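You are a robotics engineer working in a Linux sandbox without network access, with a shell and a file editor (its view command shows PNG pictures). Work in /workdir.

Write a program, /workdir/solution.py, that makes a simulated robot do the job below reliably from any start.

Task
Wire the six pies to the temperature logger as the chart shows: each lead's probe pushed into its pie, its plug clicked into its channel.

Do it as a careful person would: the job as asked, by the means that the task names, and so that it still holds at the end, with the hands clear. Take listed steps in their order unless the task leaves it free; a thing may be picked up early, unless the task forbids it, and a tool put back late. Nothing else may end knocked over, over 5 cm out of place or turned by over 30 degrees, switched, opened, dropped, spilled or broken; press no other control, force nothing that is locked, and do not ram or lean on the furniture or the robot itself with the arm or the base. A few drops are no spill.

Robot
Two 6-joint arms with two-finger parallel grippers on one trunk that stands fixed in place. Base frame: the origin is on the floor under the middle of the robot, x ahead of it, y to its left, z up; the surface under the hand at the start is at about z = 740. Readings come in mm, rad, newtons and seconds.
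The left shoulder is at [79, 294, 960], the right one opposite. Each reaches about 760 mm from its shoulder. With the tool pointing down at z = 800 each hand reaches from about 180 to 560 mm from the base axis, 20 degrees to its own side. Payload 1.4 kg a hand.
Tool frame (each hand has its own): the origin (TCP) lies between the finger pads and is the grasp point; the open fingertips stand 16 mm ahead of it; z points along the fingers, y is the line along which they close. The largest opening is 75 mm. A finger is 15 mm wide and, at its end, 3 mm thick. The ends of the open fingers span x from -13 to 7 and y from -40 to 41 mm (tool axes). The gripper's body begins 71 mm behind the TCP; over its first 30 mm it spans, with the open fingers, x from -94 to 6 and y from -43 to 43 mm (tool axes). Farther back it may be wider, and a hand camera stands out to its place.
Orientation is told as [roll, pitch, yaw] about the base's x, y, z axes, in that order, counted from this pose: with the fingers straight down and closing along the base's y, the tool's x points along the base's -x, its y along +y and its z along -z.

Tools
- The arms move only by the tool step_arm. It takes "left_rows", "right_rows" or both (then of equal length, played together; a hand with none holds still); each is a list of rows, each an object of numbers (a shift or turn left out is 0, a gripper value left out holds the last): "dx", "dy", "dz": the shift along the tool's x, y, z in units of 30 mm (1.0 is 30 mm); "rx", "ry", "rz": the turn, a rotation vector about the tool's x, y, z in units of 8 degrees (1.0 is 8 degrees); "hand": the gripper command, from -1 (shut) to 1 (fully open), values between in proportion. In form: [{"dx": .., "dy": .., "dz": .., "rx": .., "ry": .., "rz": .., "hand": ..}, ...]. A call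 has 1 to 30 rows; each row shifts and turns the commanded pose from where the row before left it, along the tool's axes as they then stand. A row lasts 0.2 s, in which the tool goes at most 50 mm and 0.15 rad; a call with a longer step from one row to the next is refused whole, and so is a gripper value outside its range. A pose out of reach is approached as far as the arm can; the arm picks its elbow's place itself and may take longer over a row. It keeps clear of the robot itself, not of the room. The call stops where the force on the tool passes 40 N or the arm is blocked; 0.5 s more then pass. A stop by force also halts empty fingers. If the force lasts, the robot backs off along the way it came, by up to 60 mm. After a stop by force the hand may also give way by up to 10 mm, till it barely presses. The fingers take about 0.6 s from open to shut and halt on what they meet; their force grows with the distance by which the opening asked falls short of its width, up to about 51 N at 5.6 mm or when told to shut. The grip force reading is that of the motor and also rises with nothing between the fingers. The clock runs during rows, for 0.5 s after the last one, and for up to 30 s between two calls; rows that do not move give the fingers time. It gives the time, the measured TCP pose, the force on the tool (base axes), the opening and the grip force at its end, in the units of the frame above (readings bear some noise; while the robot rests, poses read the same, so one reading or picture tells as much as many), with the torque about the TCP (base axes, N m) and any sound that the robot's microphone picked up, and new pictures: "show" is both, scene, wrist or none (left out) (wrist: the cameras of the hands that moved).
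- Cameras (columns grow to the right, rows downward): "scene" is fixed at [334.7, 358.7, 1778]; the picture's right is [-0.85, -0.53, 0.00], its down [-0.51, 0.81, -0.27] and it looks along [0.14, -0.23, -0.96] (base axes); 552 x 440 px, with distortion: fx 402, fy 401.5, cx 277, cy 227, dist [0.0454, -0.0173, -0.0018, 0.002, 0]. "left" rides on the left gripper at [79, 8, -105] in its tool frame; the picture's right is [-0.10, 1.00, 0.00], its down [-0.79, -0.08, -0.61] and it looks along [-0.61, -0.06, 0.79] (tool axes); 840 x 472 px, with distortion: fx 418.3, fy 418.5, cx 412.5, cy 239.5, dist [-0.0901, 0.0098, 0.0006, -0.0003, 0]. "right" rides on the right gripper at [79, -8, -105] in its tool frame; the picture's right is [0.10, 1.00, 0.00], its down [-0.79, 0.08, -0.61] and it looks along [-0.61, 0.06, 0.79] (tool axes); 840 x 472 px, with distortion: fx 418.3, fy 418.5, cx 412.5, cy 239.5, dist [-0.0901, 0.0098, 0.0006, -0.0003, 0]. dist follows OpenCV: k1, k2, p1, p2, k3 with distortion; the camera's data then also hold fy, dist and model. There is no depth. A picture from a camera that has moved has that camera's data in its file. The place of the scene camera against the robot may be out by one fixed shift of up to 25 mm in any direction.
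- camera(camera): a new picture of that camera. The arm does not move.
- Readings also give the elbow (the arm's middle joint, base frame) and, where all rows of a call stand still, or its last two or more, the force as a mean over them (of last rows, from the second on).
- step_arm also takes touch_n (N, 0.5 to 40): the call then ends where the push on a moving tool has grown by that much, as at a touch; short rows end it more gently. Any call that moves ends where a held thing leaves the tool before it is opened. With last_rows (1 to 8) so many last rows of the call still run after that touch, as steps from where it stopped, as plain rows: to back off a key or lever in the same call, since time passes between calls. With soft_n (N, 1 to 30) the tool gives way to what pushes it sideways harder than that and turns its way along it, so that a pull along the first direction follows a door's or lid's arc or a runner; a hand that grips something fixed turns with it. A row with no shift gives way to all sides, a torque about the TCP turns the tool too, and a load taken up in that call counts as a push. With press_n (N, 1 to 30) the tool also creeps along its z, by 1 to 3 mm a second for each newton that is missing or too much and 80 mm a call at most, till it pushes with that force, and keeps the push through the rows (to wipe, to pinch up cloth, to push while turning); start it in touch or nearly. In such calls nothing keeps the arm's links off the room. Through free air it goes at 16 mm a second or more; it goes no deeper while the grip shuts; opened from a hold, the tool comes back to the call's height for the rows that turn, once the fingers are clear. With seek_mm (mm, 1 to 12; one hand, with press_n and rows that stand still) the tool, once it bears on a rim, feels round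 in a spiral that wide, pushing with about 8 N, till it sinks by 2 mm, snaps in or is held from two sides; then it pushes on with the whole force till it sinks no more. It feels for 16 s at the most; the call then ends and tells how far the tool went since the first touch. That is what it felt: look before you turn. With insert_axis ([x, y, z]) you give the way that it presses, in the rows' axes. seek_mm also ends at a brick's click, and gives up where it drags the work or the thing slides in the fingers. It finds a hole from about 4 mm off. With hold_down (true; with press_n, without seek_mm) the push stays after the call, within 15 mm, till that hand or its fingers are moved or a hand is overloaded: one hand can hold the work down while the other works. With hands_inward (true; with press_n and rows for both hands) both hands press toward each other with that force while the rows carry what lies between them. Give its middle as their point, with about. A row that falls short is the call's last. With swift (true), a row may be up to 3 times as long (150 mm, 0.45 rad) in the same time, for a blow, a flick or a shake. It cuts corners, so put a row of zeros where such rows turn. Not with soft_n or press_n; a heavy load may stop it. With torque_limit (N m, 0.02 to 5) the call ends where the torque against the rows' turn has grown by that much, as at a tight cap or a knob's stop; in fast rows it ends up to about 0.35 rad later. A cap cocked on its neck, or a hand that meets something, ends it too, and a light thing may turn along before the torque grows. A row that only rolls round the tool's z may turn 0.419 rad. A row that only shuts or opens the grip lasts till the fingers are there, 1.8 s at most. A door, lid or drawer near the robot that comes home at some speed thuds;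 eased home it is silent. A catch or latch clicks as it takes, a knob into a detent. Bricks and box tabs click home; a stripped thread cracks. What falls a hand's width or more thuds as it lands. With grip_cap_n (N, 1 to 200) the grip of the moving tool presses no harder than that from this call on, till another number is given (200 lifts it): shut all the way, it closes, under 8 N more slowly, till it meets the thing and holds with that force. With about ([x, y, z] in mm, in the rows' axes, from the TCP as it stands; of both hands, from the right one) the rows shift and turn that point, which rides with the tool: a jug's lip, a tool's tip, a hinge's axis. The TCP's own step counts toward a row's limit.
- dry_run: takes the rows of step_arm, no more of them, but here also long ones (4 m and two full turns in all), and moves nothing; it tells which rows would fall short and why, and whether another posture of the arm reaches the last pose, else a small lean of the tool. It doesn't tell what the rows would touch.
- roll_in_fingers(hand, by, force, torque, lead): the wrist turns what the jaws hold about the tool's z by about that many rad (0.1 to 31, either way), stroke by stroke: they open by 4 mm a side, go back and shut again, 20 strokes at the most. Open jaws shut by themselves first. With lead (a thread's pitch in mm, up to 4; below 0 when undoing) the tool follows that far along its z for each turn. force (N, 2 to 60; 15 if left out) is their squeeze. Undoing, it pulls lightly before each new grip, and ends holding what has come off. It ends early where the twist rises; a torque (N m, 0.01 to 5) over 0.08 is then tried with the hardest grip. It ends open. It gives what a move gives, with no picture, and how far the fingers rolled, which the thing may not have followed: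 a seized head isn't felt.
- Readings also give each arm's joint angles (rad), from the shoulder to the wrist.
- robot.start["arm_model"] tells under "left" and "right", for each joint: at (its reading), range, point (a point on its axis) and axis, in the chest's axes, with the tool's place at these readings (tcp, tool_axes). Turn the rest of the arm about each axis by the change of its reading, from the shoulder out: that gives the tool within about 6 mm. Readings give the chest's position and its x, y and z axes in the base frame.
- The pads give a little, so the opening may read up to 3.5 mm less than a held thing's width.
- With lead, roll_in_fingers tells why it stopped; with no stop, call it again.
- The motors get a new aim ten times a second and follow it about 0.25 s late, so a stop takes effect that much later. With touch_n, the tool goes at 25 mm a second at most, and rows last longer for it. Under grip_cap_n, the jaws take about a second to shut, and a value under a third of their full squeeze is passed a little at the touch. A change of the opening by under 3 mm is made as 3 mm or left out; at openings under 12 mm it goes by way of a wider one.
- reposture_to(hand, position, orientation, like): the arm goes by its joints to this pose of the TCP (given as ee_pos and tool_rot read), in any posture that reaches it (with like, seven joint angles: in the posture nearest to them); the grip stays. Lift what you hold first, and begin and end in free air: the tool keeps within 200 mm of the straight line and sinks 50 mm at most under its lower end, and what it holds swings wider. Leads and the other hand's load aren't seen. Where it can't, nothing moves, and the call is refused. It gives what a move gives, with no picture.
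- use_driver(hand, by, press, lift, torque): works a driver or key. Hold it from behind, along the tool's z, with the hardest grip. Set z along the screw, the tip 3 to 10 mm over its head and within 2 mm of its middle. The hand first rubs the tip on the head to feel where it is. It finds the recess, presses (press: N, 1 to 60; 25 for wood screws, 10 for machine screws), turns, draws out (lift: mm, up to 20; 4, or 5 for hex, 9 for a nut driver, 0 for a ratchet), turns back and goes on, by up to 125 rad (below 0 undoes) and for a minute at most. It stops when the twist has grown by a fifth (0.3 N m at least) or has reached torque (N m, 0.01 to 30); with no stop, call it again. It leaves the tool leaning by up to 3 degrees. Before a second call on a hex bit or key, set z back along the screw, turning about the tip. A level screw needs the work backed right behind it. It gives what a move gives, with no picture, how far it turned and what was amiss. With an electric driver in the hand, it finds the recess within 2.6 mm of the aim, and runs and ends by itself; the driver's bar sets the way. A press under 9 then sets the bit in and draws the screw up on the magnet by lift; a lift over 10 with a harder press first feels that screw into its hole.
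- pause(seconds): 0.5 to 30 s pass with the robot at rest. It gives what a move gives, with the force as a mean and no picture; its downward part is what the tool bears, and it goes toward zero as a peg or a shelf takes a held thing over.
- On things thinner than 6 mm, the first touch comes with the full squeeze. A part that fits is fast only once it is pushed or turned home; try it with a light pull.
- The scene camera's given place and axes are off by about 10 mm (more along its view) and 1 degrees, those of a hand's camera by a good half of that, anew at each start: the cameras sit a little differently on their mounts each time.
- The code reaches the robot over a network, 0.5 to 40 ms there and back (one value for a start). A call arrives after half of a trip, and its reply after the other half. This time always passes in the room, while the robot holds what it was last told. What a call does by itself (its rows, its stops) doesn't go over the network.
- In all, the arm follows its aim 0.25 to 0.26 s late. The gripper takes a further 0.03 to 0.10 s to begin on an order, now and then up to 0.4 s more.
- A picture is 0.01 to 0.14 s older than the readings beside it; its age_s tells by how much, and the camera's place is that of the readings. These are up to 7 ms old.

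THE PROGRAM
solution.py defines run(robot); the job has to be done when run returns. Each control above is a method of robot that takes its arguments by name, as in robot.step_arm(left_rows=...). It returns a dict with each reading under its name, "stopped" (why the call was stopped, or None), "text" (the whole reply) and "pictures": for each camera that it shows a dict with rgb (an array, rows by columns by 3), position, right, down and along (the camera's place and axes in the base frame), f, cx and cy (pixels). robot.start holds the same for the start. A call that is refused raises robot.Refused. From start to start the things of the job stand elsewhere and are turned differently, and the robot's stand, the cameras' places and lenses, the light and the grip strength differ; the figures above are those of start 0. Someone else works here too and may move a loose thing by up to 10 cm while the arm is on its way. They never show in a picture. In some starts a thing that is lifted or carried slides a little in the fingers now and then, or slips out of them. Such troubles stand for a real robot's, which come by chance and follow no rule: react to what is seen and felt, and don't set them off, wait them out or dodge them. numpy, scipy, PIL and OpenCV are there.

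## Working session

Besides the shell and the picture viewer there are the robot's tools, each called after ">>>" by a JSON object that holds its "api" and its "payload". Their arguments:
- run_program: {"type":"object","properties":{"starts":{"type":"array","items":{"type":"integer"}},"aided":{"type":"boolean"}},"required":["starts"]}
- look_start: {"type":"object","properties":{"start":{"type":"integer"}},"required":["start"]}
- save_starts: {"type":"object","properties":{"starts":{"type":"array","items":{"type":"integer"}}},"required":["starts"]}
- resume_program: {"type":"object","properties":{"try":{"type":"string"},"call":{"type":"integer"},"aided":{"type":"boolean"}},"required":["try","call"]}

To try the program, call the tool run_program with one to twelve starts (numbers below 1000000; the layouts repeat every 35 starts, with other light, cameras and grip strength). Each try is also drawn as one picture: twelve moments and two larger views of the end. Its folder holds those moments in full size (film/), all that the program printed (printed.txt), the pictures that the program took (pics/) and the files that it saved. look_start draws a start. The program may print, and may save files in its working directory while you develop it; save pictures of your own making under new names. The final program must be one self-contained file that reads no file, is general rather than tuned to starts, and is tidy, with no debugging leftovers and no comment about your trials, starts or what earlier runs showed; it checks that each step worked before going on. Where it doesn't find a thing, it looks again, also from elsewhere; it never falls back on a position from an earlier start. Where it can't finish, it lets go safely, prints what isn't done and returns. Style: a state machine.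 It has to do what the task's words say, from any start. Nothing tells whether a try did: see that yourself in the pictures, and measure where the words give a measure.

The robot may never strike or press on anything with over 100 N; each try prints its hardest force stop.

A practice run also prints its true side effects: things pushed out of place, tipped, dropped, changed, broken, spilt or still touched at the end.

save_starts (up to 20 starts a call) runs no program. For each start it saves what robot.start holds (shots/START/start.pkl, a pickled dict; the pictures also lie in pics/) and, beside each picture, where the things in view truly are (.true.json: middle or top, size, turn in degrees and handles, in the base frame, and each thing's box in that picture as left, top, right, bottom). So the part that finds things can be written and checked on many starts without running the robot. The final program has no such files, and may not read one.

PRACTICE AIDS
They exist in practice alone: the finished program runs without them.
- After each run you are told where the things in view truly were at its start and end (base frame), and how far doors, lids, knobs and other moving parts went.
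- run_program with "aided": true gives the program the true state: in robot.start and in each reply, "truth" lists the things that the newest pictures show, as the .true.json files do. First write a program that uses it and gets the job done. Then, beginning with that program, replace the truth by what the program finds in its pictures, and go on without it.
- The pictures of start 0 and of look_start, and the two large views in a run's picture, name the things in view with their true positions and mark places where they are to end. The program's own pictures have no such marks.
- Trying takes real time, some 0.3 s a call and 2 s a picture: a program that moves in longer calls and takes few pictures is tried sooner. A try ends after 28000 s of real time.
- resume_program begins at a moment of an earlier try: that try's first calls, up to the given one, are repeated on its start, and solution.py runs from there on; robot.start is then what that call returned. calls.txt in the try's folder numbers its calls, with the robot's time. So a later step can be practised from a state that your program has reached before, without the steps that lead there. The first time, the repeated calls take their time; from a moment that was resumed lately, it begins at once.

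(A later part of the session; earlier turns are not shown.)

>>> {"api": "run_program", "payload": {"starts": [474,486,461,477,483,487,459,455,465,467,468,489], "aided": true}}

```text
start 474: the program ran to its end; ended at 1097 s after 1209 calls; force stops 0; side effects: none; picture: runs/040_start474/film.png
truly, at the start (base frame, mm): red lead middle [385.0, 367.0, 743.0]; red probe middle [267.0, 433.0, 746.0], turned -111.0 degrees; red plug middle [260.0, 395.0, 746.0], turned -111.0 degrees; blue lead middle [402.0, 318.0, 744.0]; blue probe middle [272.0, 345.0, 746.0], turned -102.0 degrees; blue plug middle [275.0, 313.0, 746.0], turned -94.0 degrees; green lead middle [487.0, 126.0, 743.0]; green probe middle [390.0, 218.0, 746.0], turned -125.0 degrees; green plug middle [373.0, 184.0, 746.0], turned -125.0 degrees; black lead middle [388.0, -177.0, 743.0]; black probe middle [254.0, -187.0, 746.0], turned -77.0 degrees; black plug middle [268.0, -222.0, 746.0], turned -77.0 degrees; white lead middle [452.0, -241.0, 743.0]; white probe middle [321.0, -270.0, 746.0], turned -69.0 degrees; white plug middle [340.0, -304.0, 746.0], turned -69.0 degrees; purple lead middle [465.0, -354.0, 743.0]
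truly, at the end (base frame, mm): red lead middle [412.0, 62.0, 830.0]; red probe middle [297.0, 83.0, 798.0], turned -128.0 degrees; red plug middle [466.0, 5.0, 807.0], turned -23.0 degrees; blue lead middle [428.0, -2.0, 822.0]; blue probe middle [379.0, 79.0, 798.0], turned -118.0 degrees; blue plug middle [467.0, -67.0, 807.0], turned 152.0 degrees; green lead middle [394.0, 46.0, 823.0]; green probe middle [293.0, 1.0, 798.0], turned 85.0 degrees; green plug middle [465.0, 77.0, 807.0], turned -80.0 degrees; black lead middle [447.0, 76.0, 810.0]; black probe middle [375.0, -3.0, 798.0], turned -25.0 degrees; black plug middle [466.0, 41.0, 807.0], turned -58.0 degrees; white lead middle [404.0, -6.0, 833.0]; white probe middle [289.0, -81.0, 798.0], turned -53.0 degrees; white plug middle [467.0, -31.0, 807.0], turned -36.0 degrees; purple lead middle [431.0, -94.0, 821.0]
approach: the black probe lies where the hand cannot take it
hover: the logger is not where it was
all six pies are wired

start 486: the program ran to its end; ended at 1014 s after 1130 calls; force stops 1, the hardest at 40 N; side effects: none; picture: runs/040_start486/film.png
truly, at the start (base frame, mm): red lead middle [446.0, 317.0, 743.0]; red probe middle [325.0, 382.0, 746.0], turned -112.0 degrees; red plug middle [324.0, 342.0, 746.0], turned -107.0 degrees; blue lead middle [449.0, 243.0, 743.0]; blue probe middle [320.0, 282.0, 746.0], turned -101.0 degrees; blue plug middle [322.0, 244.0, 746.0], turned -95.0 degrees; green lead middle [540.0, 118.0, 743.0]; green probe middle [430.0, 195.0, 746.0], turned -116.0 degrees; green plug middle [419.0, 158.0, 746.0], turned -116.0 degrees; black lead middle [447.0, -178.0, 743.0]; black probe middle [313.0, -186.0, 746.0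], turned -78.0 degrees; black plug middle [327.0, -222.0, 746.0], turned -78.0 degrees; white lead middle [578.0, -228.0, 743.0]; white probe middle [445.0, -215.0, 746.0], turned -87.0 degrees; white plug middle [452.0, -253.0, 746.0], turned -87.0 degrees; purple lead middle [443.0, -416.0, 743.0]
truly, at the end (base frame, mm): red lead middle [461.0, 19.0, 832.0]; red probe middle [344.0, 59.0, 798.0], turned -117.0 degrees; red plug middle [520.0, -11.0, 809.0], turned -78.0 degrees; blue lead middle [514.0, 0.0, 827.0]; blue probe middle [426.0, 60.0, 798.0], turned -113.0 degrees; blue plug middle [520.0, -83.0, 807.0], turned 51.0 degrees; green lead middle [440.0, 26.0, 813.0]; green probe middle [346.0, -23.0, 798.0], turned 119.0 degrees; green plug middle [520.0, 61.0, 807.0], turned -98.0 degrees; black lead middle [500.0, 54.0, 805.0]; black probe middle [428.0, -22.0, 798.0], turned -63.0 degrees; black plug middle [520.0, 25.0, 807.0], turned -64.0 degrees; white lead middle [456.0, -29.0, 833.0]; white probe middle [347.0, -105.0, 798.0], turned -68.0 degrees; white plug middle [520.0, -47.0, 807.0], turned -12.0 degrees; purple lead middle [504.0, -128.0, 803.0]
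push: the red plug does not snap in
not done: the red plug

start 461: the program ran to its end; ended at 996 s after 1089 calls; force stops 1, the hardest at 40 N; side effects: none; picture: runs/040_start461/film.png
truly, at the start (base frame, mm): red lead middle [476.0, 477.0, 747.0]; red probe middle [350.0, 519.0, 746.0], turned -101.0 degrees; red plug middle [349.0, 480.0, 746.0], turned -102.0 degrees; blue lead middle [560.0, 496.0, 743.0]; blue probe middle [436.0, 446.0, 746.0], turned -60.0 degrees; blue plug middle [461.0, 417.0, 746.0], turned -60.0 degrees; green lead middle [467.0, 415.0, 743.0]; green probe middle [343.0, 362.0, 746.0], turned -59.0 degrees; green plug middle [368.0, 333.0, 746.0], turned -58.0 degrees; black lead middle [616.0, -81.0, 743.0]; black probe middle [483.0, -89.0, 746.0], turned -80.0 degrees; black plug middle [495.0, -125.0, 746.0], turned -80.0 degrees; white lead middle [632.0, -158.0, 743.0]; white probe middle [500.0, -186.0, 746.0], turned -68.0 degrees; white plug middle [520.0, -219.0, 746.0], turned -68.0 degrees; purple lead middle [508.0, -251.0, 742.0]
truly, at the end (base frame, mm): red lead middle [510.0, 197.0, 826.0]; red probe middle [394.0, 185.0, 798.0], turned -93.0 degrees; red plug middle [581.0, 145.0, 807.0], turned -11.0 degrees; blue lead middle [544.0, 164.0, 834.0]; blue probe middle [476.0, 189.0, 798.0], turned -117.0 degrees; blue plug middle [584.0, 73.0, 807.0], turned 2.0 degrees; green lead middle [483.0, 187.0, 816.0]; green probe middle [398.0, 103.0, 798.0], turned 109.0 degrees; green plug middle [578.0, 217.0, 807.0], turned -81.0 degrees; black lead middle [511.0, 198.0, 810.0]; black probe middle [480.0, 107.0, 798.0], turned -55.0 degrees; black plug middle [579.0,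 181.0, 807.0], turned -30.0 degrees; white lead middle [509.0, 118.0, 829.0]; white probe middle [402.0, 21.0, 798.0], turned -60.0 degrees; white plug middle [583.0, 109.0, 807.0], turned -32.0 degrees; purple lead middle [568.0, -12.0, 819.0]
all six pies are wired

start 477: the program ran to its end; ended at 1286 s after 1449 calls; force stops 1, the hardest at 54 N; side effects: none; picture: runs/040_start477/film.png
truly, at the start (base frame, mm): red lead middle [498.0, 352.0, 743.0]; red probe middle [372.0, 398.0, 746.0], turned -101.0 degrees; red plug middle [370.0, 359.0, 746.0], turned -101.0 degrees; blue lead middle [353.0, 269.0, 743.0]; green lead middle [465.0, 171.0, 743.0]; green probe middle [333.0, 149.0, 746.0], turned -72.0 degrees; green plug middle [351.0, 115.0, 746.0], turned -72.0 degrees; black lead middle [448.0, -242.0, 743.0]; black probe middle [314.0, -252.0, 746.0], turned -57.0 degrees; black plug middle [340.0, -280.0, 746.0], turned -57.0 degrees; white lead middle [377.0, -362.0, 743.0]; white probe middle [244.0, -369.0, 746.0], turned -78.0 degrees; white plug middle [257.0, -405.0, 746.0], turned -78.0 degrees; purple lead middle [347.0, -533.0, 743.0]; purple probe middle [225.0, -477.0, 746.0], turned -106.0 degrees; purple plug middle [220.0, -515.0, 746.0], turned -106.0 degrees
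truly, at the end (base frame, mm): red lead middle [350.0, -44.0, 837.0]; red plug middle [422.0, -62.0, 807.0], turned 39.0 degrees; blue lead middle [378.0, -74.0, 839.0]; blue probe middle [321.0, 3.0, 798.0], turned -35.0 degrees; blue plug middle [422.0, -134.0, 807.0], turned -108.0 degrees; green lead middle [345.0, -80.0, 832.0]; green probe middle [238.0, -79.0, 798.0], turned 98.0 degrees; green plug middle [422.0, 10.0, 807.0], turned -121.0 degrees; black lead middle [431.0, -33.0, 815.0]; black probe middle [320.0, -79.0, 798.0], turned -49.0 degrees; black plug middle [422.0, -26.0, 807.0], turned -74.0 degrees; white lead middle [347.0, -79.0, 823.0]; white probe middle [238.0, -161.0, 798.0], turned -55.0 degrees; white plug middle [422.0, -98.0, 807.0], turned -40.0 degrees; purple lead middle [402.0, -180.0, 804.0]; purple probe middle [320.0, -161.0, 798.0], turned -113.0 degrees
seek: the blue probe is not found
enter: the blue probe does not find its hole
all six pies are wired

start 483: the program ran to its end; ended at 992 s after 1065 calls; force stops 0; side effects: none; picture: runs/040_start483/film.png
truly, at the start (base frame, mm): red lead middle [528.0, 427.0, 744.0]; red probe middle [405.0, 484.0, 746.0], turned -119.0 degrees; red plug middle [413.0, 462.0, 746.0], turned -124.0 degrees; blue lead middle [518.0, 443.0, 743.0]; blue probe middle [397.0, 384.0, 746.0], turned -54.0 degrees; blue plug middle [425.0, 356.0, 746.0], turned -60.0 degrees; green lead middle [427.0, 329.0, 742.0]; green probe middle [291.0, 334.0, 746.0], turned -68.0 degrees; green plug middle [311.0, 301.0, 746.0], turned -68.0 degrees; black lead middle [444.0, -144.0, 744.0]; black probe middle [313.0, -116.0, 746.0], turned -95.0 degrees;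 black plug middle [317.0, -153.0, 746.0], turned -88.0 degrees; white lead middle [387.0, -194.0, 743.0]; white probe middle [254.0, -216.0, 746.0], turned -73.0 degrees; white plug middle [271.0, -250.0, 746.0], turned -72.0 degrees; purple lead middle [467.0, -415.0, 743.0]
truly, at the end (base frame, mm): red lead middle [412.0, 139.0, 842.0]; red probe middle [285.0, 161.0, 798.0], turned -138.0 degrees; red plug middle [460.0, 81.0, 807.0], turned -15.0 degrees; blue lead middle [428.0, 183.0, 803.0]; green lead middle [393.0, 69.0, 847.0]; green plug middle [455.0, 153.0, 807.0], turned -87.0 degrees; black lead middle [402.0, 162.0, 816.0]; black plug middle [458.0, 117.0, 807.0], turned -26.0 degrees; white lead middle [395.0, 74.0, 833.0]; white plug middle [462.0, 45.0, 807.0], turned -33.0 degrees; purple lead middle [426.0, -9.0, 821.0]; purple probe middle [364.0, -5.0, 798.0], turned -92.0 degrees; purple plug middle [467.0, -27.0, 807.0], turned -75.0 degrees; pie tin middle [318.0, 78.0, 766.0], turned -91.0 degrees; temperature logger middle [479.0, 64.0, 767.0], turned -86.0 degrees
seek: the blue plug is not found
retreat: 1.0026666666666664 is not a number from -1 to 1
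seek: the blue plug is not found
retreat: 1.0026666666666664 is not a number from -1 to 1
seek: the blue plug is not found
seek: the blue plug is not found
retreat: 1.0026666666666664 is not a number from -1 to 1
not done: the blue plug

start 487: the program ran to its end; ended at 1162 s after 1274 calls; force stops 1, the hardest at 40 N; side effects: none; picture: runs/040_start487/film.png
truly, at the start (base frame, mm): red lead middle [506.0, 410.0, 743.0]; red probe middle [369.0, 424.0, 746.0], turned -90.0 degrees; red plug middle [383.0, 390.0, 746.0], turned -82.0 degrees; blue lead middle [502.0, 374.0, 743.0]; blue probe middle [366.0, 338.0, 746.0], turned -68.0 degrees; blue plug middle [398.0, 310.0, 746.0], turned -73.0 degrees; green lead middle [517.0, 200.0, 743.0]; green probe middle [385.0, 221.0, 746.0], turned -91.0 degrees; green plug middle [390.0, 183.0, 746.0], turned -91.0 degrees; black lead middle [417.0, -197.0, 743.0]; black probe middle [287.0, -163.0, 746.0], turned -96.0 degrees; black plug middle [289.0, -201.0, 746.0], turned -96.0 degrees; white lead middle [506.0, -323.0, 743.0]; white probe middle [386.0, -262.0, 746.0], turned -108.0 degrees; white plug middle [380.0, -300.0, 746.0], turned -108.0 degrees; purple lead middle [556.0, -442.0, 743.0]
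truly, at the end (base frame, mm): red lead middle [425.0, 96.0, 833.0]; red probe middle [334.0, 101.0, 798.0], turned 26.0 degrees; red plug middle [389.0, 176.0, 757.0], turned 148.0 degrees; blue lead middle [496.0, 46.0, 830.0]; blue probe middle [416.0, 104.0, 798.0], turned -140.0 degrees; blue plug middle [530.0, -28.0, 807.0], turned -113.0 degrees; green lead middle [446.0, 76.0, 839.0]; green probe middle [337.0, 19.0, 798.0], turned 118.0 degrees; green plug middle [527.0, 116.0, 807.0], turned -94.0 degrees; black lead middle [477.0, 113.0, 815.0]; black probe middle [419.0, 22.0, 798.0], turned -20.0 degrees; black plug middle [528.0, 80.0, 807.0], turned 7.0 degrees; white lead middle [456.0, 23.0, 831.0]; white probe middle [341.0, -63.0, 798.0], turned -65.0 degrees; white plug middle [530.0, 8.0, 807.0], turned -10.0 degrees; purple lead middle [483.0, -58.0, 820.0]
enter: the white probe does not find its hole
pick: something is in the left hand's way
pick: something is in the left hand's way
pick: something is in the left hand's way
not done: the red plug

start 459: the program ran to its end; ended at 1037 s after 1174 calls; force stops 0; side effects: none; picture: runs/040_start459/film.png
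truly, at the start (base frame, mm): red lead middle [373.0, 365.0, 746.0]; blue lead middle [526.0, 399.0, 743.0]; blue probe middle [404.0, 343.0, 746.0], turned -57.0 degrees; blue plug middle [430.0, 314.0, 746.0], turned -57.0 degrees; green lead middle [476.0, 175.0, 743.0]; green probe middle [359.0, 241.0, 746.0], turned -111.0 degrees; green plug middle [351.0, 203.0, 746.0], turned -111.0 degrees; black lead middle [562.0, -205.0, 742.0]; black probe middle [438.0, -188.0, 746.0], turned -92.0 degrees; black plug middle [443.0, -227.0, 746.0], turned -92.0 degrees; white lead middle [369.0, -226.0, 742.0]; white probe middle [243.0, -177.0, 746.0], turned -84.0 degrees; white plug middle [253.0, -214.0, 746.0], turned -84.0 degrees; purple lead middle [425.0, -410.0, 743.0]; purple probe middle [303.0, -356.0, 746.0], turned -106.0 degrees; purple plug middle [298.0, -394.0, 746.0], turned -106.0 degrees
truly, at the end (base frame, mm): red lead middle [353.0, 8.0, 857.0]; red plug middle [452.0, 48.0, 807.0], turned -69.0 degrees; blue lead middle [458.0, 28.0, 835.0]; blue probe middle [359.0, 100.0, 798.0], turned -121.0 degrees; blue plug middle [467.0, -23.0, 807.0], turned -7.0 degrees; green lead middle [396.0, 90.0, 848.0]; green probe middle [281.0, 14.0, 798.0], turned -92.0 degrees; green plug middle [436.0, 118.0, 807.0], turned -100.0 degrees; black lead middle [403.0, 122.0, 847.0]; black probe middle [363.0, 18.0, 798.0], turned -53.0 degrees; black plug middle [444.0, 83.0, 807.0], turned -20.0 degrees; white lead middle [392.0, 3.0, 816.0]; white probe middle [286.0, -68.0, 798.0], turned -21.0 degrees; white plug middle [459.0, 12.0, 807.0], turned -57.0 degrees; purple lead middle [428.0, -58.0, 821.0]; purple probe middle [367.0, -64.0,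 798.0], turned -96.0 degrees
push: the blue probe has left the fingers
all six pies are wired

start 455: the program ran to its end; ended at 978 s after 1075 calls; force stops 0; side effects: none; picture: runs/040_start455/film.png
truly, at the start (base frame, mm): red lead middle [533.0, 528.0, 743.0]; red probe middle [404.0, 489.0, 746.0], turned -65.0 degrees; red plug middle [426.0, 457.0, 746.0], turned -65.0 degrees; blue lead middle [609.0, 324.0, 743.0]; blue probe middle [493.0, 390.0, 746.0], turned -112.0 degrees; blue plug middle [485.0, 353.0, 746.0], turned -112.0 degrees; green lead middle [584.0, 234.0, 743.0]; green probe middle [461.0, 289.0, 746.0], turned -106.0 degrees; green plug middle [457.0, 250.0, 746.0], turned -106.0 degrees; black lead middle [498.0, -160.0, 743.0]; black probe middle [372.0, -112.0, 746.0], turned -103.0 degrees; black plug middle [370.0, -150.0, 746.0], turned -103.0 degrees; white lead middle [580.0, -225.0, 743.0]; white probe middle [446.0, -222.0, 746.0], turned -83.0 degrees; white plug middle [456.0, -260.0, 746.0], turned -83.0 degrees; purple lead middle [537.0, -385.0, 743.0]
truly, at the end (base frame, mm): red lead middle [503.0, 133.0, 833.0]; red probe middle [394.0, 167.0, 798.0], turned -96.0 degrees; red plug middle [559.0, 89.0, 807.0], turned -97.0 degrees; blue lead middle [563.0, 106.0, 826.0]; blue probe middle [475.0, 160.0, 798.0], turned -97.0 degrees; blue plug middle [566.0, 18.0, 807.0], turned -12.0 degrees; green lead middle [488.0, 166.0, 819.0]; green probe middle [387.0, 86.0, 798.0], turned -133.0 degrees; green plug middle [552.0, 161.0, 807.0], turned -88.0 degrees; black lead middle [522.0, 164.0, 815.0]; black probe middle [468.0, 79.0, 798.0], turned -54.0 degrees; black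 plug middle [555.0, 125.0, 807.0], turned -20.0 degrees; white lead middle [497.0, 77.0, 834.0]; white probe middle [380.0, 4.0, 798.0], turned -62.0 degrees; white plug middle [563.0, 53.0, 812.0], turned -28.0 degrees; purple lead middle [528.0, 3.0, 823.0]
push: the white plug does not snap in
not done: the white plug

start 465: the program ran to its end; ended at 899 s after 1019 calls; force stops 0; side effects: none; picture: runs/040_start465/film.png
truly, at the start (base frame, mm): red lead middle [430.0, 549.0, 743.0]; red probe middle [297.0, 533.0, 746.0], turned -75.0 degrees; red plug middle [312.0, 498.0, 746.0], turned -75.0 degrees; blue lead middle [583.0, 425.0, 744.0]; blue probe middle [443.0, 439.0, 746.0], turned -87.0 degrees; blue plug middle [465.0, 404.0, 746.0], turned -95.0 degrees; green lead middle [506.0, 376.0, 743.0]; green probe middle [375.0, 390.0, 746.0], turned -88.0 degrees; green plug middle [378.0, 352.0, 746.0], turned -86.0 degrees; black lead middle [464.0, -61.0, 743.0]; black probe middle [333.0, -89.0, 746.0], turned -69.0 degrees; black plug middle [353.0, -123.0, 746.0], turned -69.0 degrees; white lead middle [583.0, -205.0, 743.0]; white probe middle [455.0, -166.0, 746.0], turned -98.0 degrees; white plug middle [455.0, -205.0, 746.0], turned -98.0 degrees; purple lead middle [543.0, -283.0, 743.0]
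truly, at the end (base frame, mm): red lead middle [469.0, 187.0, 831.0]; red probe middle [352.0, 219.0, 798.0], turned -109.0 degrees; red plug middle [533.0, 146.0, 807.0], turned -12.0 degrees; blue lead middle [526.0, 160.0, 824.0]; blue probe middle [433.0, 216.0, 798.0], turned -90.0 degrees; blue plug middle [534.0, 74.0, 807.0], turned -49.0 degrees; green lead middle [443.0, 214.0, 832.0]; green probe middle [349.0, 137.0, 798.0], turned 132.0 degrees; green plug middle [531.0, 218.0, 807.0], turned -80.0 degrees; black lead middle [501.0, 218.0, 818.0]; black probe middle [430.0, 134.0, 798.0], turned -47.0 degrees; black plug middle [532.0, 182.0, 807.0], turned -55.0 degrees; white lead middle [456.0, 132.0, 826.0]; white probe middle [346.0, 55.0, 798.0], turned -55.0 degrees; white plug middle [534.0, 110.0, 807.0], turned -10.0 degrees; purple lead middle [491.0, 55.0, 822.0]
all six pies are wired

start 467: the program ran to its end; ended at 924 s after 1025 calls; force stops 0; side effects: none; picture: runs/040_start467/film.png
truly, at the start (base frame, mm): red lead middle [474.0, 350.0, 743.0]; red probe middle [359.0, 439.0, 746.0], turned -122.0 degrees; red plug middle [364.0, 391.0, 746.0], turned -125.0 degrees; blue lead middle [487.0, 319.0, 744.0]; blue probe middle [358.0, 350.0, 746.0], turned -95.0 degrees; blue plug middle [358.0, 313.0, 746.0], turned -99.0 degrees; green lead middle [483.0, 187.0, 743.0]; green probe middle [373.0, 264.0, 746.0], turned -117.0 degrees; green plug middle [362.0, 227.0, 746.0], turned -117.0 degrees; black lead middle [652.0, -192.0, 742.0]; black probe middle [535.0, -177.0, 746.0], turned -71.0 degrees; black plug middle [553.0, -212.0, 746.0], turned -71.0 degrees; white lead middle [464.0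, -174.0, 742.0]; white probe middle [339.0, -154.0, 746.0], turned -58.0 degrees; white plug middle [364.0, -183.0, 746.0], turned -58.0 degrees; purple lead middle [575.0, -448.0, 743.0]
truly, at the end (base frame, mm): red lead middle [527.0, 79.0, 834.0]; red probe middle [401.0, 122.0, 798.0], turned -104.0 degrees; red plug middle [591.0, 45.0, 807.0], turned -112.0 degrees; blue lead middle [564.0, 65.0, 829.0]; blue probe middle [484.0, 120.0, 801.0], turned -111.0 degrees; blue plug middle [586.0, -27.0, 807.0], turned -144.0 degrees; green lead middle [510.0, 113.0, 826.0]; green probe middle [399.0, 40.0, 798.0], turned 160.0 degrees; green plug middle [595.0, 117.0, 807.0], turned -90.0 degrees; black lead middle [598.0, 68.0, 839.0]; black probe middle [481.0, 38.0, 798.0], turned -64.0 degrees; black plug middle [593.0, 81.0, 807.0], turned -89.0 degrees; white lead middle [528.0, -17.0, 835.0]; white probe middle [397.0, -42.0, 798.0], turned -33.0 degrees; white plug middle [589.0, 9.0, 807.0], turned -75.0 degrees; purple lead middle [543.0, -45.0, 822.0]
all six pies are wired

start 468: the program ran to its end; ended at 921 s after 1038 calls; force stops 0; side effects: none; picture: runs/040_start468/film.png
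truly, at the start (base frame, mm): red lead middle [372.0, 471.0, 743.0]; red probe middle [250.0, 527.0, 746.0], turned -106.0 degrees; red plug middle [245.0, 489.0, 746.0], turned -106.0 degrees; blue lead middle [512.0, 407.0, 744.0]; blue probe middle [385.0, 449.0, 746.0], turned -97.0 degrees; blue plug middle [383.0, 413.0, 746.0], turned -99.0 degrees; green lead middle [447.0, 378.0, 743.0]; green probe middle [316.0, 349.0, 746.0], turned -69.0 degrees; green plug middle [336.0, 316.0, 746.0], turned -69.0 degrees; black lead middle [449.0, -96.0, 743.0]; black probe middle [317.0, -74.0, 746.0], turned -91.0 degrees; black plug middle [322.0, -111.0, 746.0], turned -89.0 degrees; white lead middle [421.0, -134.0, 743.0]; white probe middle [290.0, -163.0, 746.0], turned -69.0 degrees; white plug middle [310.0, -196.0, 746.0], turned -69.0 degrees; purple lead middle [497.0, -276.0, 743.0]
truly, at the end (base frame, mm): red lead middle [414.0, 145.0, 839.0]; red probe middle [302.0, 172.0, 798.0], turned -121.0 degrees; red plug middle [483.0, 117.0, 807.0], turned -168.0 degrees; blue lead middle [460.0, 120.0, 828.0]; blue probe middle [384.0, 172.0, 798.0], turned -128.0 degrees; blue plug middle [486.0, 45.0, 807.0], turned -167.0 degrees; green lead middle [400.0, 173.0, 831.0]; green probe middle [302.0, 90.0, 798.0], turned 119.0 degrees; green plug middle [479.0, 189.0, 807.0], turned -86.0 degrees; black lead middle [454.0, 91.0, 825.0]; black probe middle [384.0, 90.0, 798.0], turned -25.0 degrees; black plug middle [481.0, 153.0, 807.0], turned -56.0 degrees; white lead middle [422.0, 72.0, 830.0]; white probe middle [303.0, 8.0, 798.0], turned -57.0 degrees; white plug middle [484.0, 81.0, 807.0], turned -53.0 degrees; purple lead middle [471.0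, -15.0, 804.0]
all six pies are wired

start 489: the program ran to its end; ended at 990 s after 1077 calls; force stops 0; side effects: none; picture: runs/040_start489/film.png
truly, at the start (base frame, mm): red lead middle [552.0, 550.0, 743.0]; red probe middle [418.0, 547.0, 746.0], turned -81.0 degrees; red plug middle [430.0, 511.0, 746.0], turned -81.0 degrees; blue lead middle [591.0, 349.0, 744.0]; blue probe middle [497.0, 442.0, 746.0], turned -126.0 degrees; blue plug middle [480.0, 408.0, 746.0], turned -126.0 degrees; green lead middle [568.0, 396.0, 743.0]; green probe middle [443.0, 347.0, 746.0], turned -60.0 degrees; green plug middle [468.0, 317.0, 746.0], turned -60.0 degrees; black lead middle [600.0, -124.0, 743.0]; black probe middle [470.0, -91.0, 746.0], turned -96.0 degrees; black plug middle [472.0, -129.0, 746.0], turned -96.0 degrees; white lead middle [423.0, -164.0, 743.0]; white probe middle [292.0, -136.0, 746.0], turned -94.0 degrees; white plug middle [296.0, -175.0, 746.0], turned -94.0 degrees; purple lead middle [624.0, -265.0, 743.0]
truly, at the end (base frame, mm): red lead middle [460.0, 156.0, 827.0]; red probe middle [345.0, 187.0, 798.0], turned -106.0 degrees; red plug middle [536.0, 126.0, 807.0], turned 25.0 degrees; blue lead middle [518.0, 129.0, 828.0]; blue probe middle [427.0, 188.0, 798.0], turned -126.0 degrees; blue plug middle [530.0, 55.0, 807.0], turned 9.0 degrees; green lead middle [446.0, 184.0, 834.0]; green plug middle [542.0, 198.0, 807.0], turned -80.0 degrees; black lead middle [480.0, 198.0, 811.0]; black probe middle [428.0, 106.0, 798.0], turned -47.0 degrees; black plug middle [539.0, 162.0, 807.0], turned 13.0 degrees; white lead middle [454.0, 69.0, 827.0]; white probe middle [346.0, 23.0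, 798.0], turned -54.0 degrees; white plug middle [533.0, 90.0, 807.0], turned 118.0 degrees; purple lead middle [486.0, 18.0, 819.0]; purple probe middle [428.0, 24.0, 798.0], turned -93.0 degrees
all six pies are wired
```

```bash
cd /workdir; cat dev/t42.py; python3 dev/t42.py 040 plug | cut -c1-200
```

```text
import re,glob,sys,numpy as np
kind=sys.argv[2]
for d in sorted(glob.glob(f'runs/{sys.argv[1]}_start*')):
    cur=None
    for l in open(d+'/log.txt'):
        m=re.search(r'STATE (\w+)_%s_push'%kind,l)
        if m: cur=[d[-2:],m[1][:3]]; continue
        if cur is None: continue
        m=re.search(r'press (\S+) depth (\S+)',l)
        if m and float(m[1])>=4: cur.append(f"{float(m[1]):.0f}:{float(m[2]):.0f}"+('*' if l.strip().endswith('True') else '')+('!' if 'stopped' in l else ''))
        if 'STATE choose' in l or 'recover' in l: print(*cur[:15],re.findall(r'(\d+)\.0\] (\d+)',l)); cur=None
55 bla 12:13 16:21* 20:23* 8:18* 4:16* [('808', '1')]
55 whi 12:14 16:16 20:19 24:28 28:12! 4:14 12:16 16:18 20:22 24:28 28:13! 4:14 12:16 [('811', '3')]
55 pur 12:14 16:19* 20:21* 8:17* 4:16* [('807', '1')]
55 gre 12:11 16:14 20:18 24:26* 24:28* 12:20* 4:16* [('807', '1')]
55 blu 12:15 16:17 20:20 24:28* 24:29* 12:23* 4:21* [('807', '1')]
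55 red 12:13 16:15 20:18 24:23* 24:27* 12:20* 4:18* [('807', '1')]
59 bla 12:14 16:17 20:24* 24:27* 10:21* 4:18* [('808', '1')]
59 whi 12:14 16:19* 20:23* 8:18* 4:16* [('807', '1')]
59 pur 12:11 16:14 20:20* 24:27* 10:18* 4:16* [('807', '1')]
59 gre 12:14 16:18* 20:24* 8:17* 4:15* [('807', '1')]
59 blu 12:14 16:18* 20:21* 8:16* 4:15* [('807', '1')]
59 red 12:13 16:14 20:16 24:20 28:25 32:30* 32:31* 16:21* 4:17* [('807', '1')]
61 bla 12:15 16:18 20:23 24:21! 4:14 12:19 16:22 20:28* 24:22*! 4:16* [('807', '1')]
61 whi 12:13 16:20* 20:24* 8:17* 4:15* [('807', '1')]
61 pur 12:9 16:14 20:20* 24:29* 10:15* 4:12* []
61 gre 12:11 16:12 20:18* 24:26* 10:17* 4:16* [('807', '0')]
61 blu 12:12 16:13 20:14 24:23* 24:26* 12:20* 4:17* [('807', '1')]
61 red 12:17* 16:18* 4:16* [('807', '0')]
65 bla 12:16 16:23* 20:27* 8:21* 4:18* [('807', '2')]
65 whi 12:17 16:21* 20:25* 8:19* 4:16* [('807', '1')]
65 pur 12:12 16:18* 20:22* 8:16* 4:15* []
65 gre 12:11 16:13 20:16 24:23 28:28* 28:29* 14:19* 4:16* [('807', '1')]
65 blu 12:13 16:16 20:25* 24:30* 10:21* 4:20* [('807', '1')]
65 red 12:11 16:13 20:17 24:23* 24:27* 12:20* 4:18* [('807', '1')]
67 bla 12:14 16:18 20:26* 24:14*! 4:15* [('807', '1')]
67 whi 12:20* 16:22* 4:16* [('807', '0')]
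67 pur 12:15 16:18 20:22 24:28* 24:33* 12:22* 4:17* []
67 gre 12:17* 16:19* 4:15* [('807', '1')]
67 blu 12:13 16:16 20:20 24:28* 24:30* 12:22* 4:18* [('807', '1')]
67 red 12:11 16:19* 20:23* 8:17* 4:15* [('807', '1')]
68 bla 12:20* 16:23* 4:18* [('807', '1')]
68 whi 12:14 16:20* 20:24* 8:18* 4:16* [('807', '0')]
68 pur 12:12 16:18* 20:20* 8:17* 4:15* []
68 gre 12:10 16:16* 20:18* 8:15* 4:15* [('807', '1')]
68 blu 12:10 16:12 20:18* 24:21* 10:17* 4:16* [('807', '1')]
68 red 12:10 16:15* 20:16* 8:14* 4:13* [('807', '0')]
74 bla 12:11 16:14 20:19* 24:26* 10:17* 4:15* [('807', '2')]
74 whi 12:12 16:18* 20:18* 8:16* 4:15* [('807', '1')]
74 pur 12:9 16:11 20:17* 24:23* 10:15* 4:14* [('807', '1')]
74 gre 12:16* 16:18* 4:16* [('807', '1')]
74 blu 12:14 16:16 20:22* 24:25* 10:19* 4:16* [('807', '1')]
74 red 12:15 16:19* 20:22* 8:17* 4:16* [('807', '1')]
77 bla 12:13 16:17* 20:20* 8:16* 4:15* [('807', '1')]
77 whi 12:12 16:16 20:20* 24:25* 10:18* 4:16* [('807', '0')]
77 pur 12:11 16:13 20:18* 24:24* 10:17* 4:15* [('807', '2')]
77 gre 12:10 16:13 20:18* 24:24* 10:17* 4:15* [('807', '1')]
77 blu 12:11 16:14 20:17 24:27* 24:28* 12:18* 4:15* [('807', '1')]
77 red 12:10 16:12 20:15 24:21 28:28* 28:28* 14:19* 4:15* [('807', '2')]
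83 bla 12:13 16:16 20:22* 24:26* 10:19* 4:17* [('807', '1')]
83 whi 12:12 16:14 20:20* 24:25* 10:18* 4:16* [('807', '1')]
83 pur 12:16* 16:17* 4:15* [('914', '24')]
83 gre 12:13 16:18* 20:20* 8:16* 4:15* [('807', '1')]
83 red 12:10 16:13 20:20* 24:23* 10:17* 4:15* [('807', '0')]
86 bla 12:14 16:16 20:22* 24:30* 10:20* 4:18* [('807', '1')]
86 whi 12:13 16:15 20:23* 24:28* 10:19* 4:18* [('807', '1')]
86 pur 12:11 16:17* 20:20* 8:16* 4:15* []
86 gre 12:14 16:16 20:22 24:26* 24:28* 12:21* 4:17* [('807', '0')]
86 blu 12:13 16:18 20:24* 24:28* 10:19* 4:15* [('807', '0')]
86 red 12:12 16:15 20:18 24:21 28:28 32:31 36:33 18:21 4:12 12:15 16:17 20:20 24:23 [('809', '3')]
87 bla 12:14 16:20* 20:24* 8:18* 4:17* [('807', '1')]
87 whi 12:13 16:14 20:19* 24:22* 10:18* 4:16* [('807', '0')]
87 pur 12:11 16:12 20:15 24:23* 24:27* 12:19* 4:17* []
87 gre 12:11 16:15 20:19 24:28* 24:30* 12:19* 4:15* [('807', '0')]
87 blu 12:20* 16:23* 4:18* [('807', '0')]
89 bla 12:17 16:24* 20:28* 8:20* 4:18* [('807', '0')]
89 whi 12:13 16:20* 20:25* 8:18* 4:16* [('807', '1')]
89 pur 12:14 16:17 20:23* 24:29* 10:19* 4:17* [('916', '23')]
89 gre 12:10 16:13 20:19* 24:26* 10:17* 4:15* [('807', '1')]
89 blu 12:11 16:13 20:16 24:23* 24:28* 12:19* 4:16* [('807', '1')]
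89 red 12:17* 16:18* 4:16* [('807', '1')]
```

```bash
cd /workdir; ls; ls dev; wc -l dev/p*.py; ls runs | tail -30; df -h /workdir | tail -1
```

```text
dev
keep
o.png
old
old2
old3
old4
old5
old6
old7
old8
pics
runs
shots
solution.py
start0
tmp
__pycache__
build.py
clean.py
core.py
ev.py
harness.py
kin.py
lib.py
mont.py
p1_geom.py
p2_arm.py
p3_ends.py
p4_survey.py
p5_pick.py
p6_pivot.py
p7_insert.py
p8_job.py
pic.py
plot.py
side.py
st.py
st2.py
st3.py
st4.py
st5.py
st6.py
sub.py
t1.py
t10.py
t11.py
t12.py
t13.py
t14.py
t15.py
t16.py
t17.py
t18.py
t19.py
t2.py
t20.py
t21.py
t22.py
t23.py
t24.py
t25.py
t26.py
t27.py
t28.py
t29.py
t3.py
t30.py
t31.py
t32.py
t33.py
t34.py
t35.py
t36.py
t4.py
t40.py
t41.py
t42.py
t43.py
t44.py
t45.py
t46.py
t47.py
t48.py
t49.py
t5.py
t50.py
t51.py
t52.py
t53.py
t54.py
t55.py
t56.py
t57.py
t58.py
t6.py
t7.py
t8.py
t9.py
vis0.py
x1.py
x2.py
   326 dev/p1_geom.py
   381 dev/p2_arm.py
   296 dev/p3_ends.py
   276 dev/p4_survey.py
   247 dev/p5_pick.py
   151 dev/p6_pivot.py
   281 dev/p7_insert.py
   236 dev/p8_job.py
    12 dev/pic.py
    13 dev/plot.py
  2219 total
035_start404
035_start416
035_start439
035_start451
036_start404
036_start416
036_start439
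036_start451
037_start404
037_start416
037_start439
037_start451
038_start404
038_start416
038_start439
038_start451
039_start404
039_start451
040_start455
040_start459
040_start461
040_start465
040_start467
040_start468
040_start474
040_start477
040_start483
040_start486
040_start487
040_start489
/dev/vda        252G   21G   61G  26% /
```

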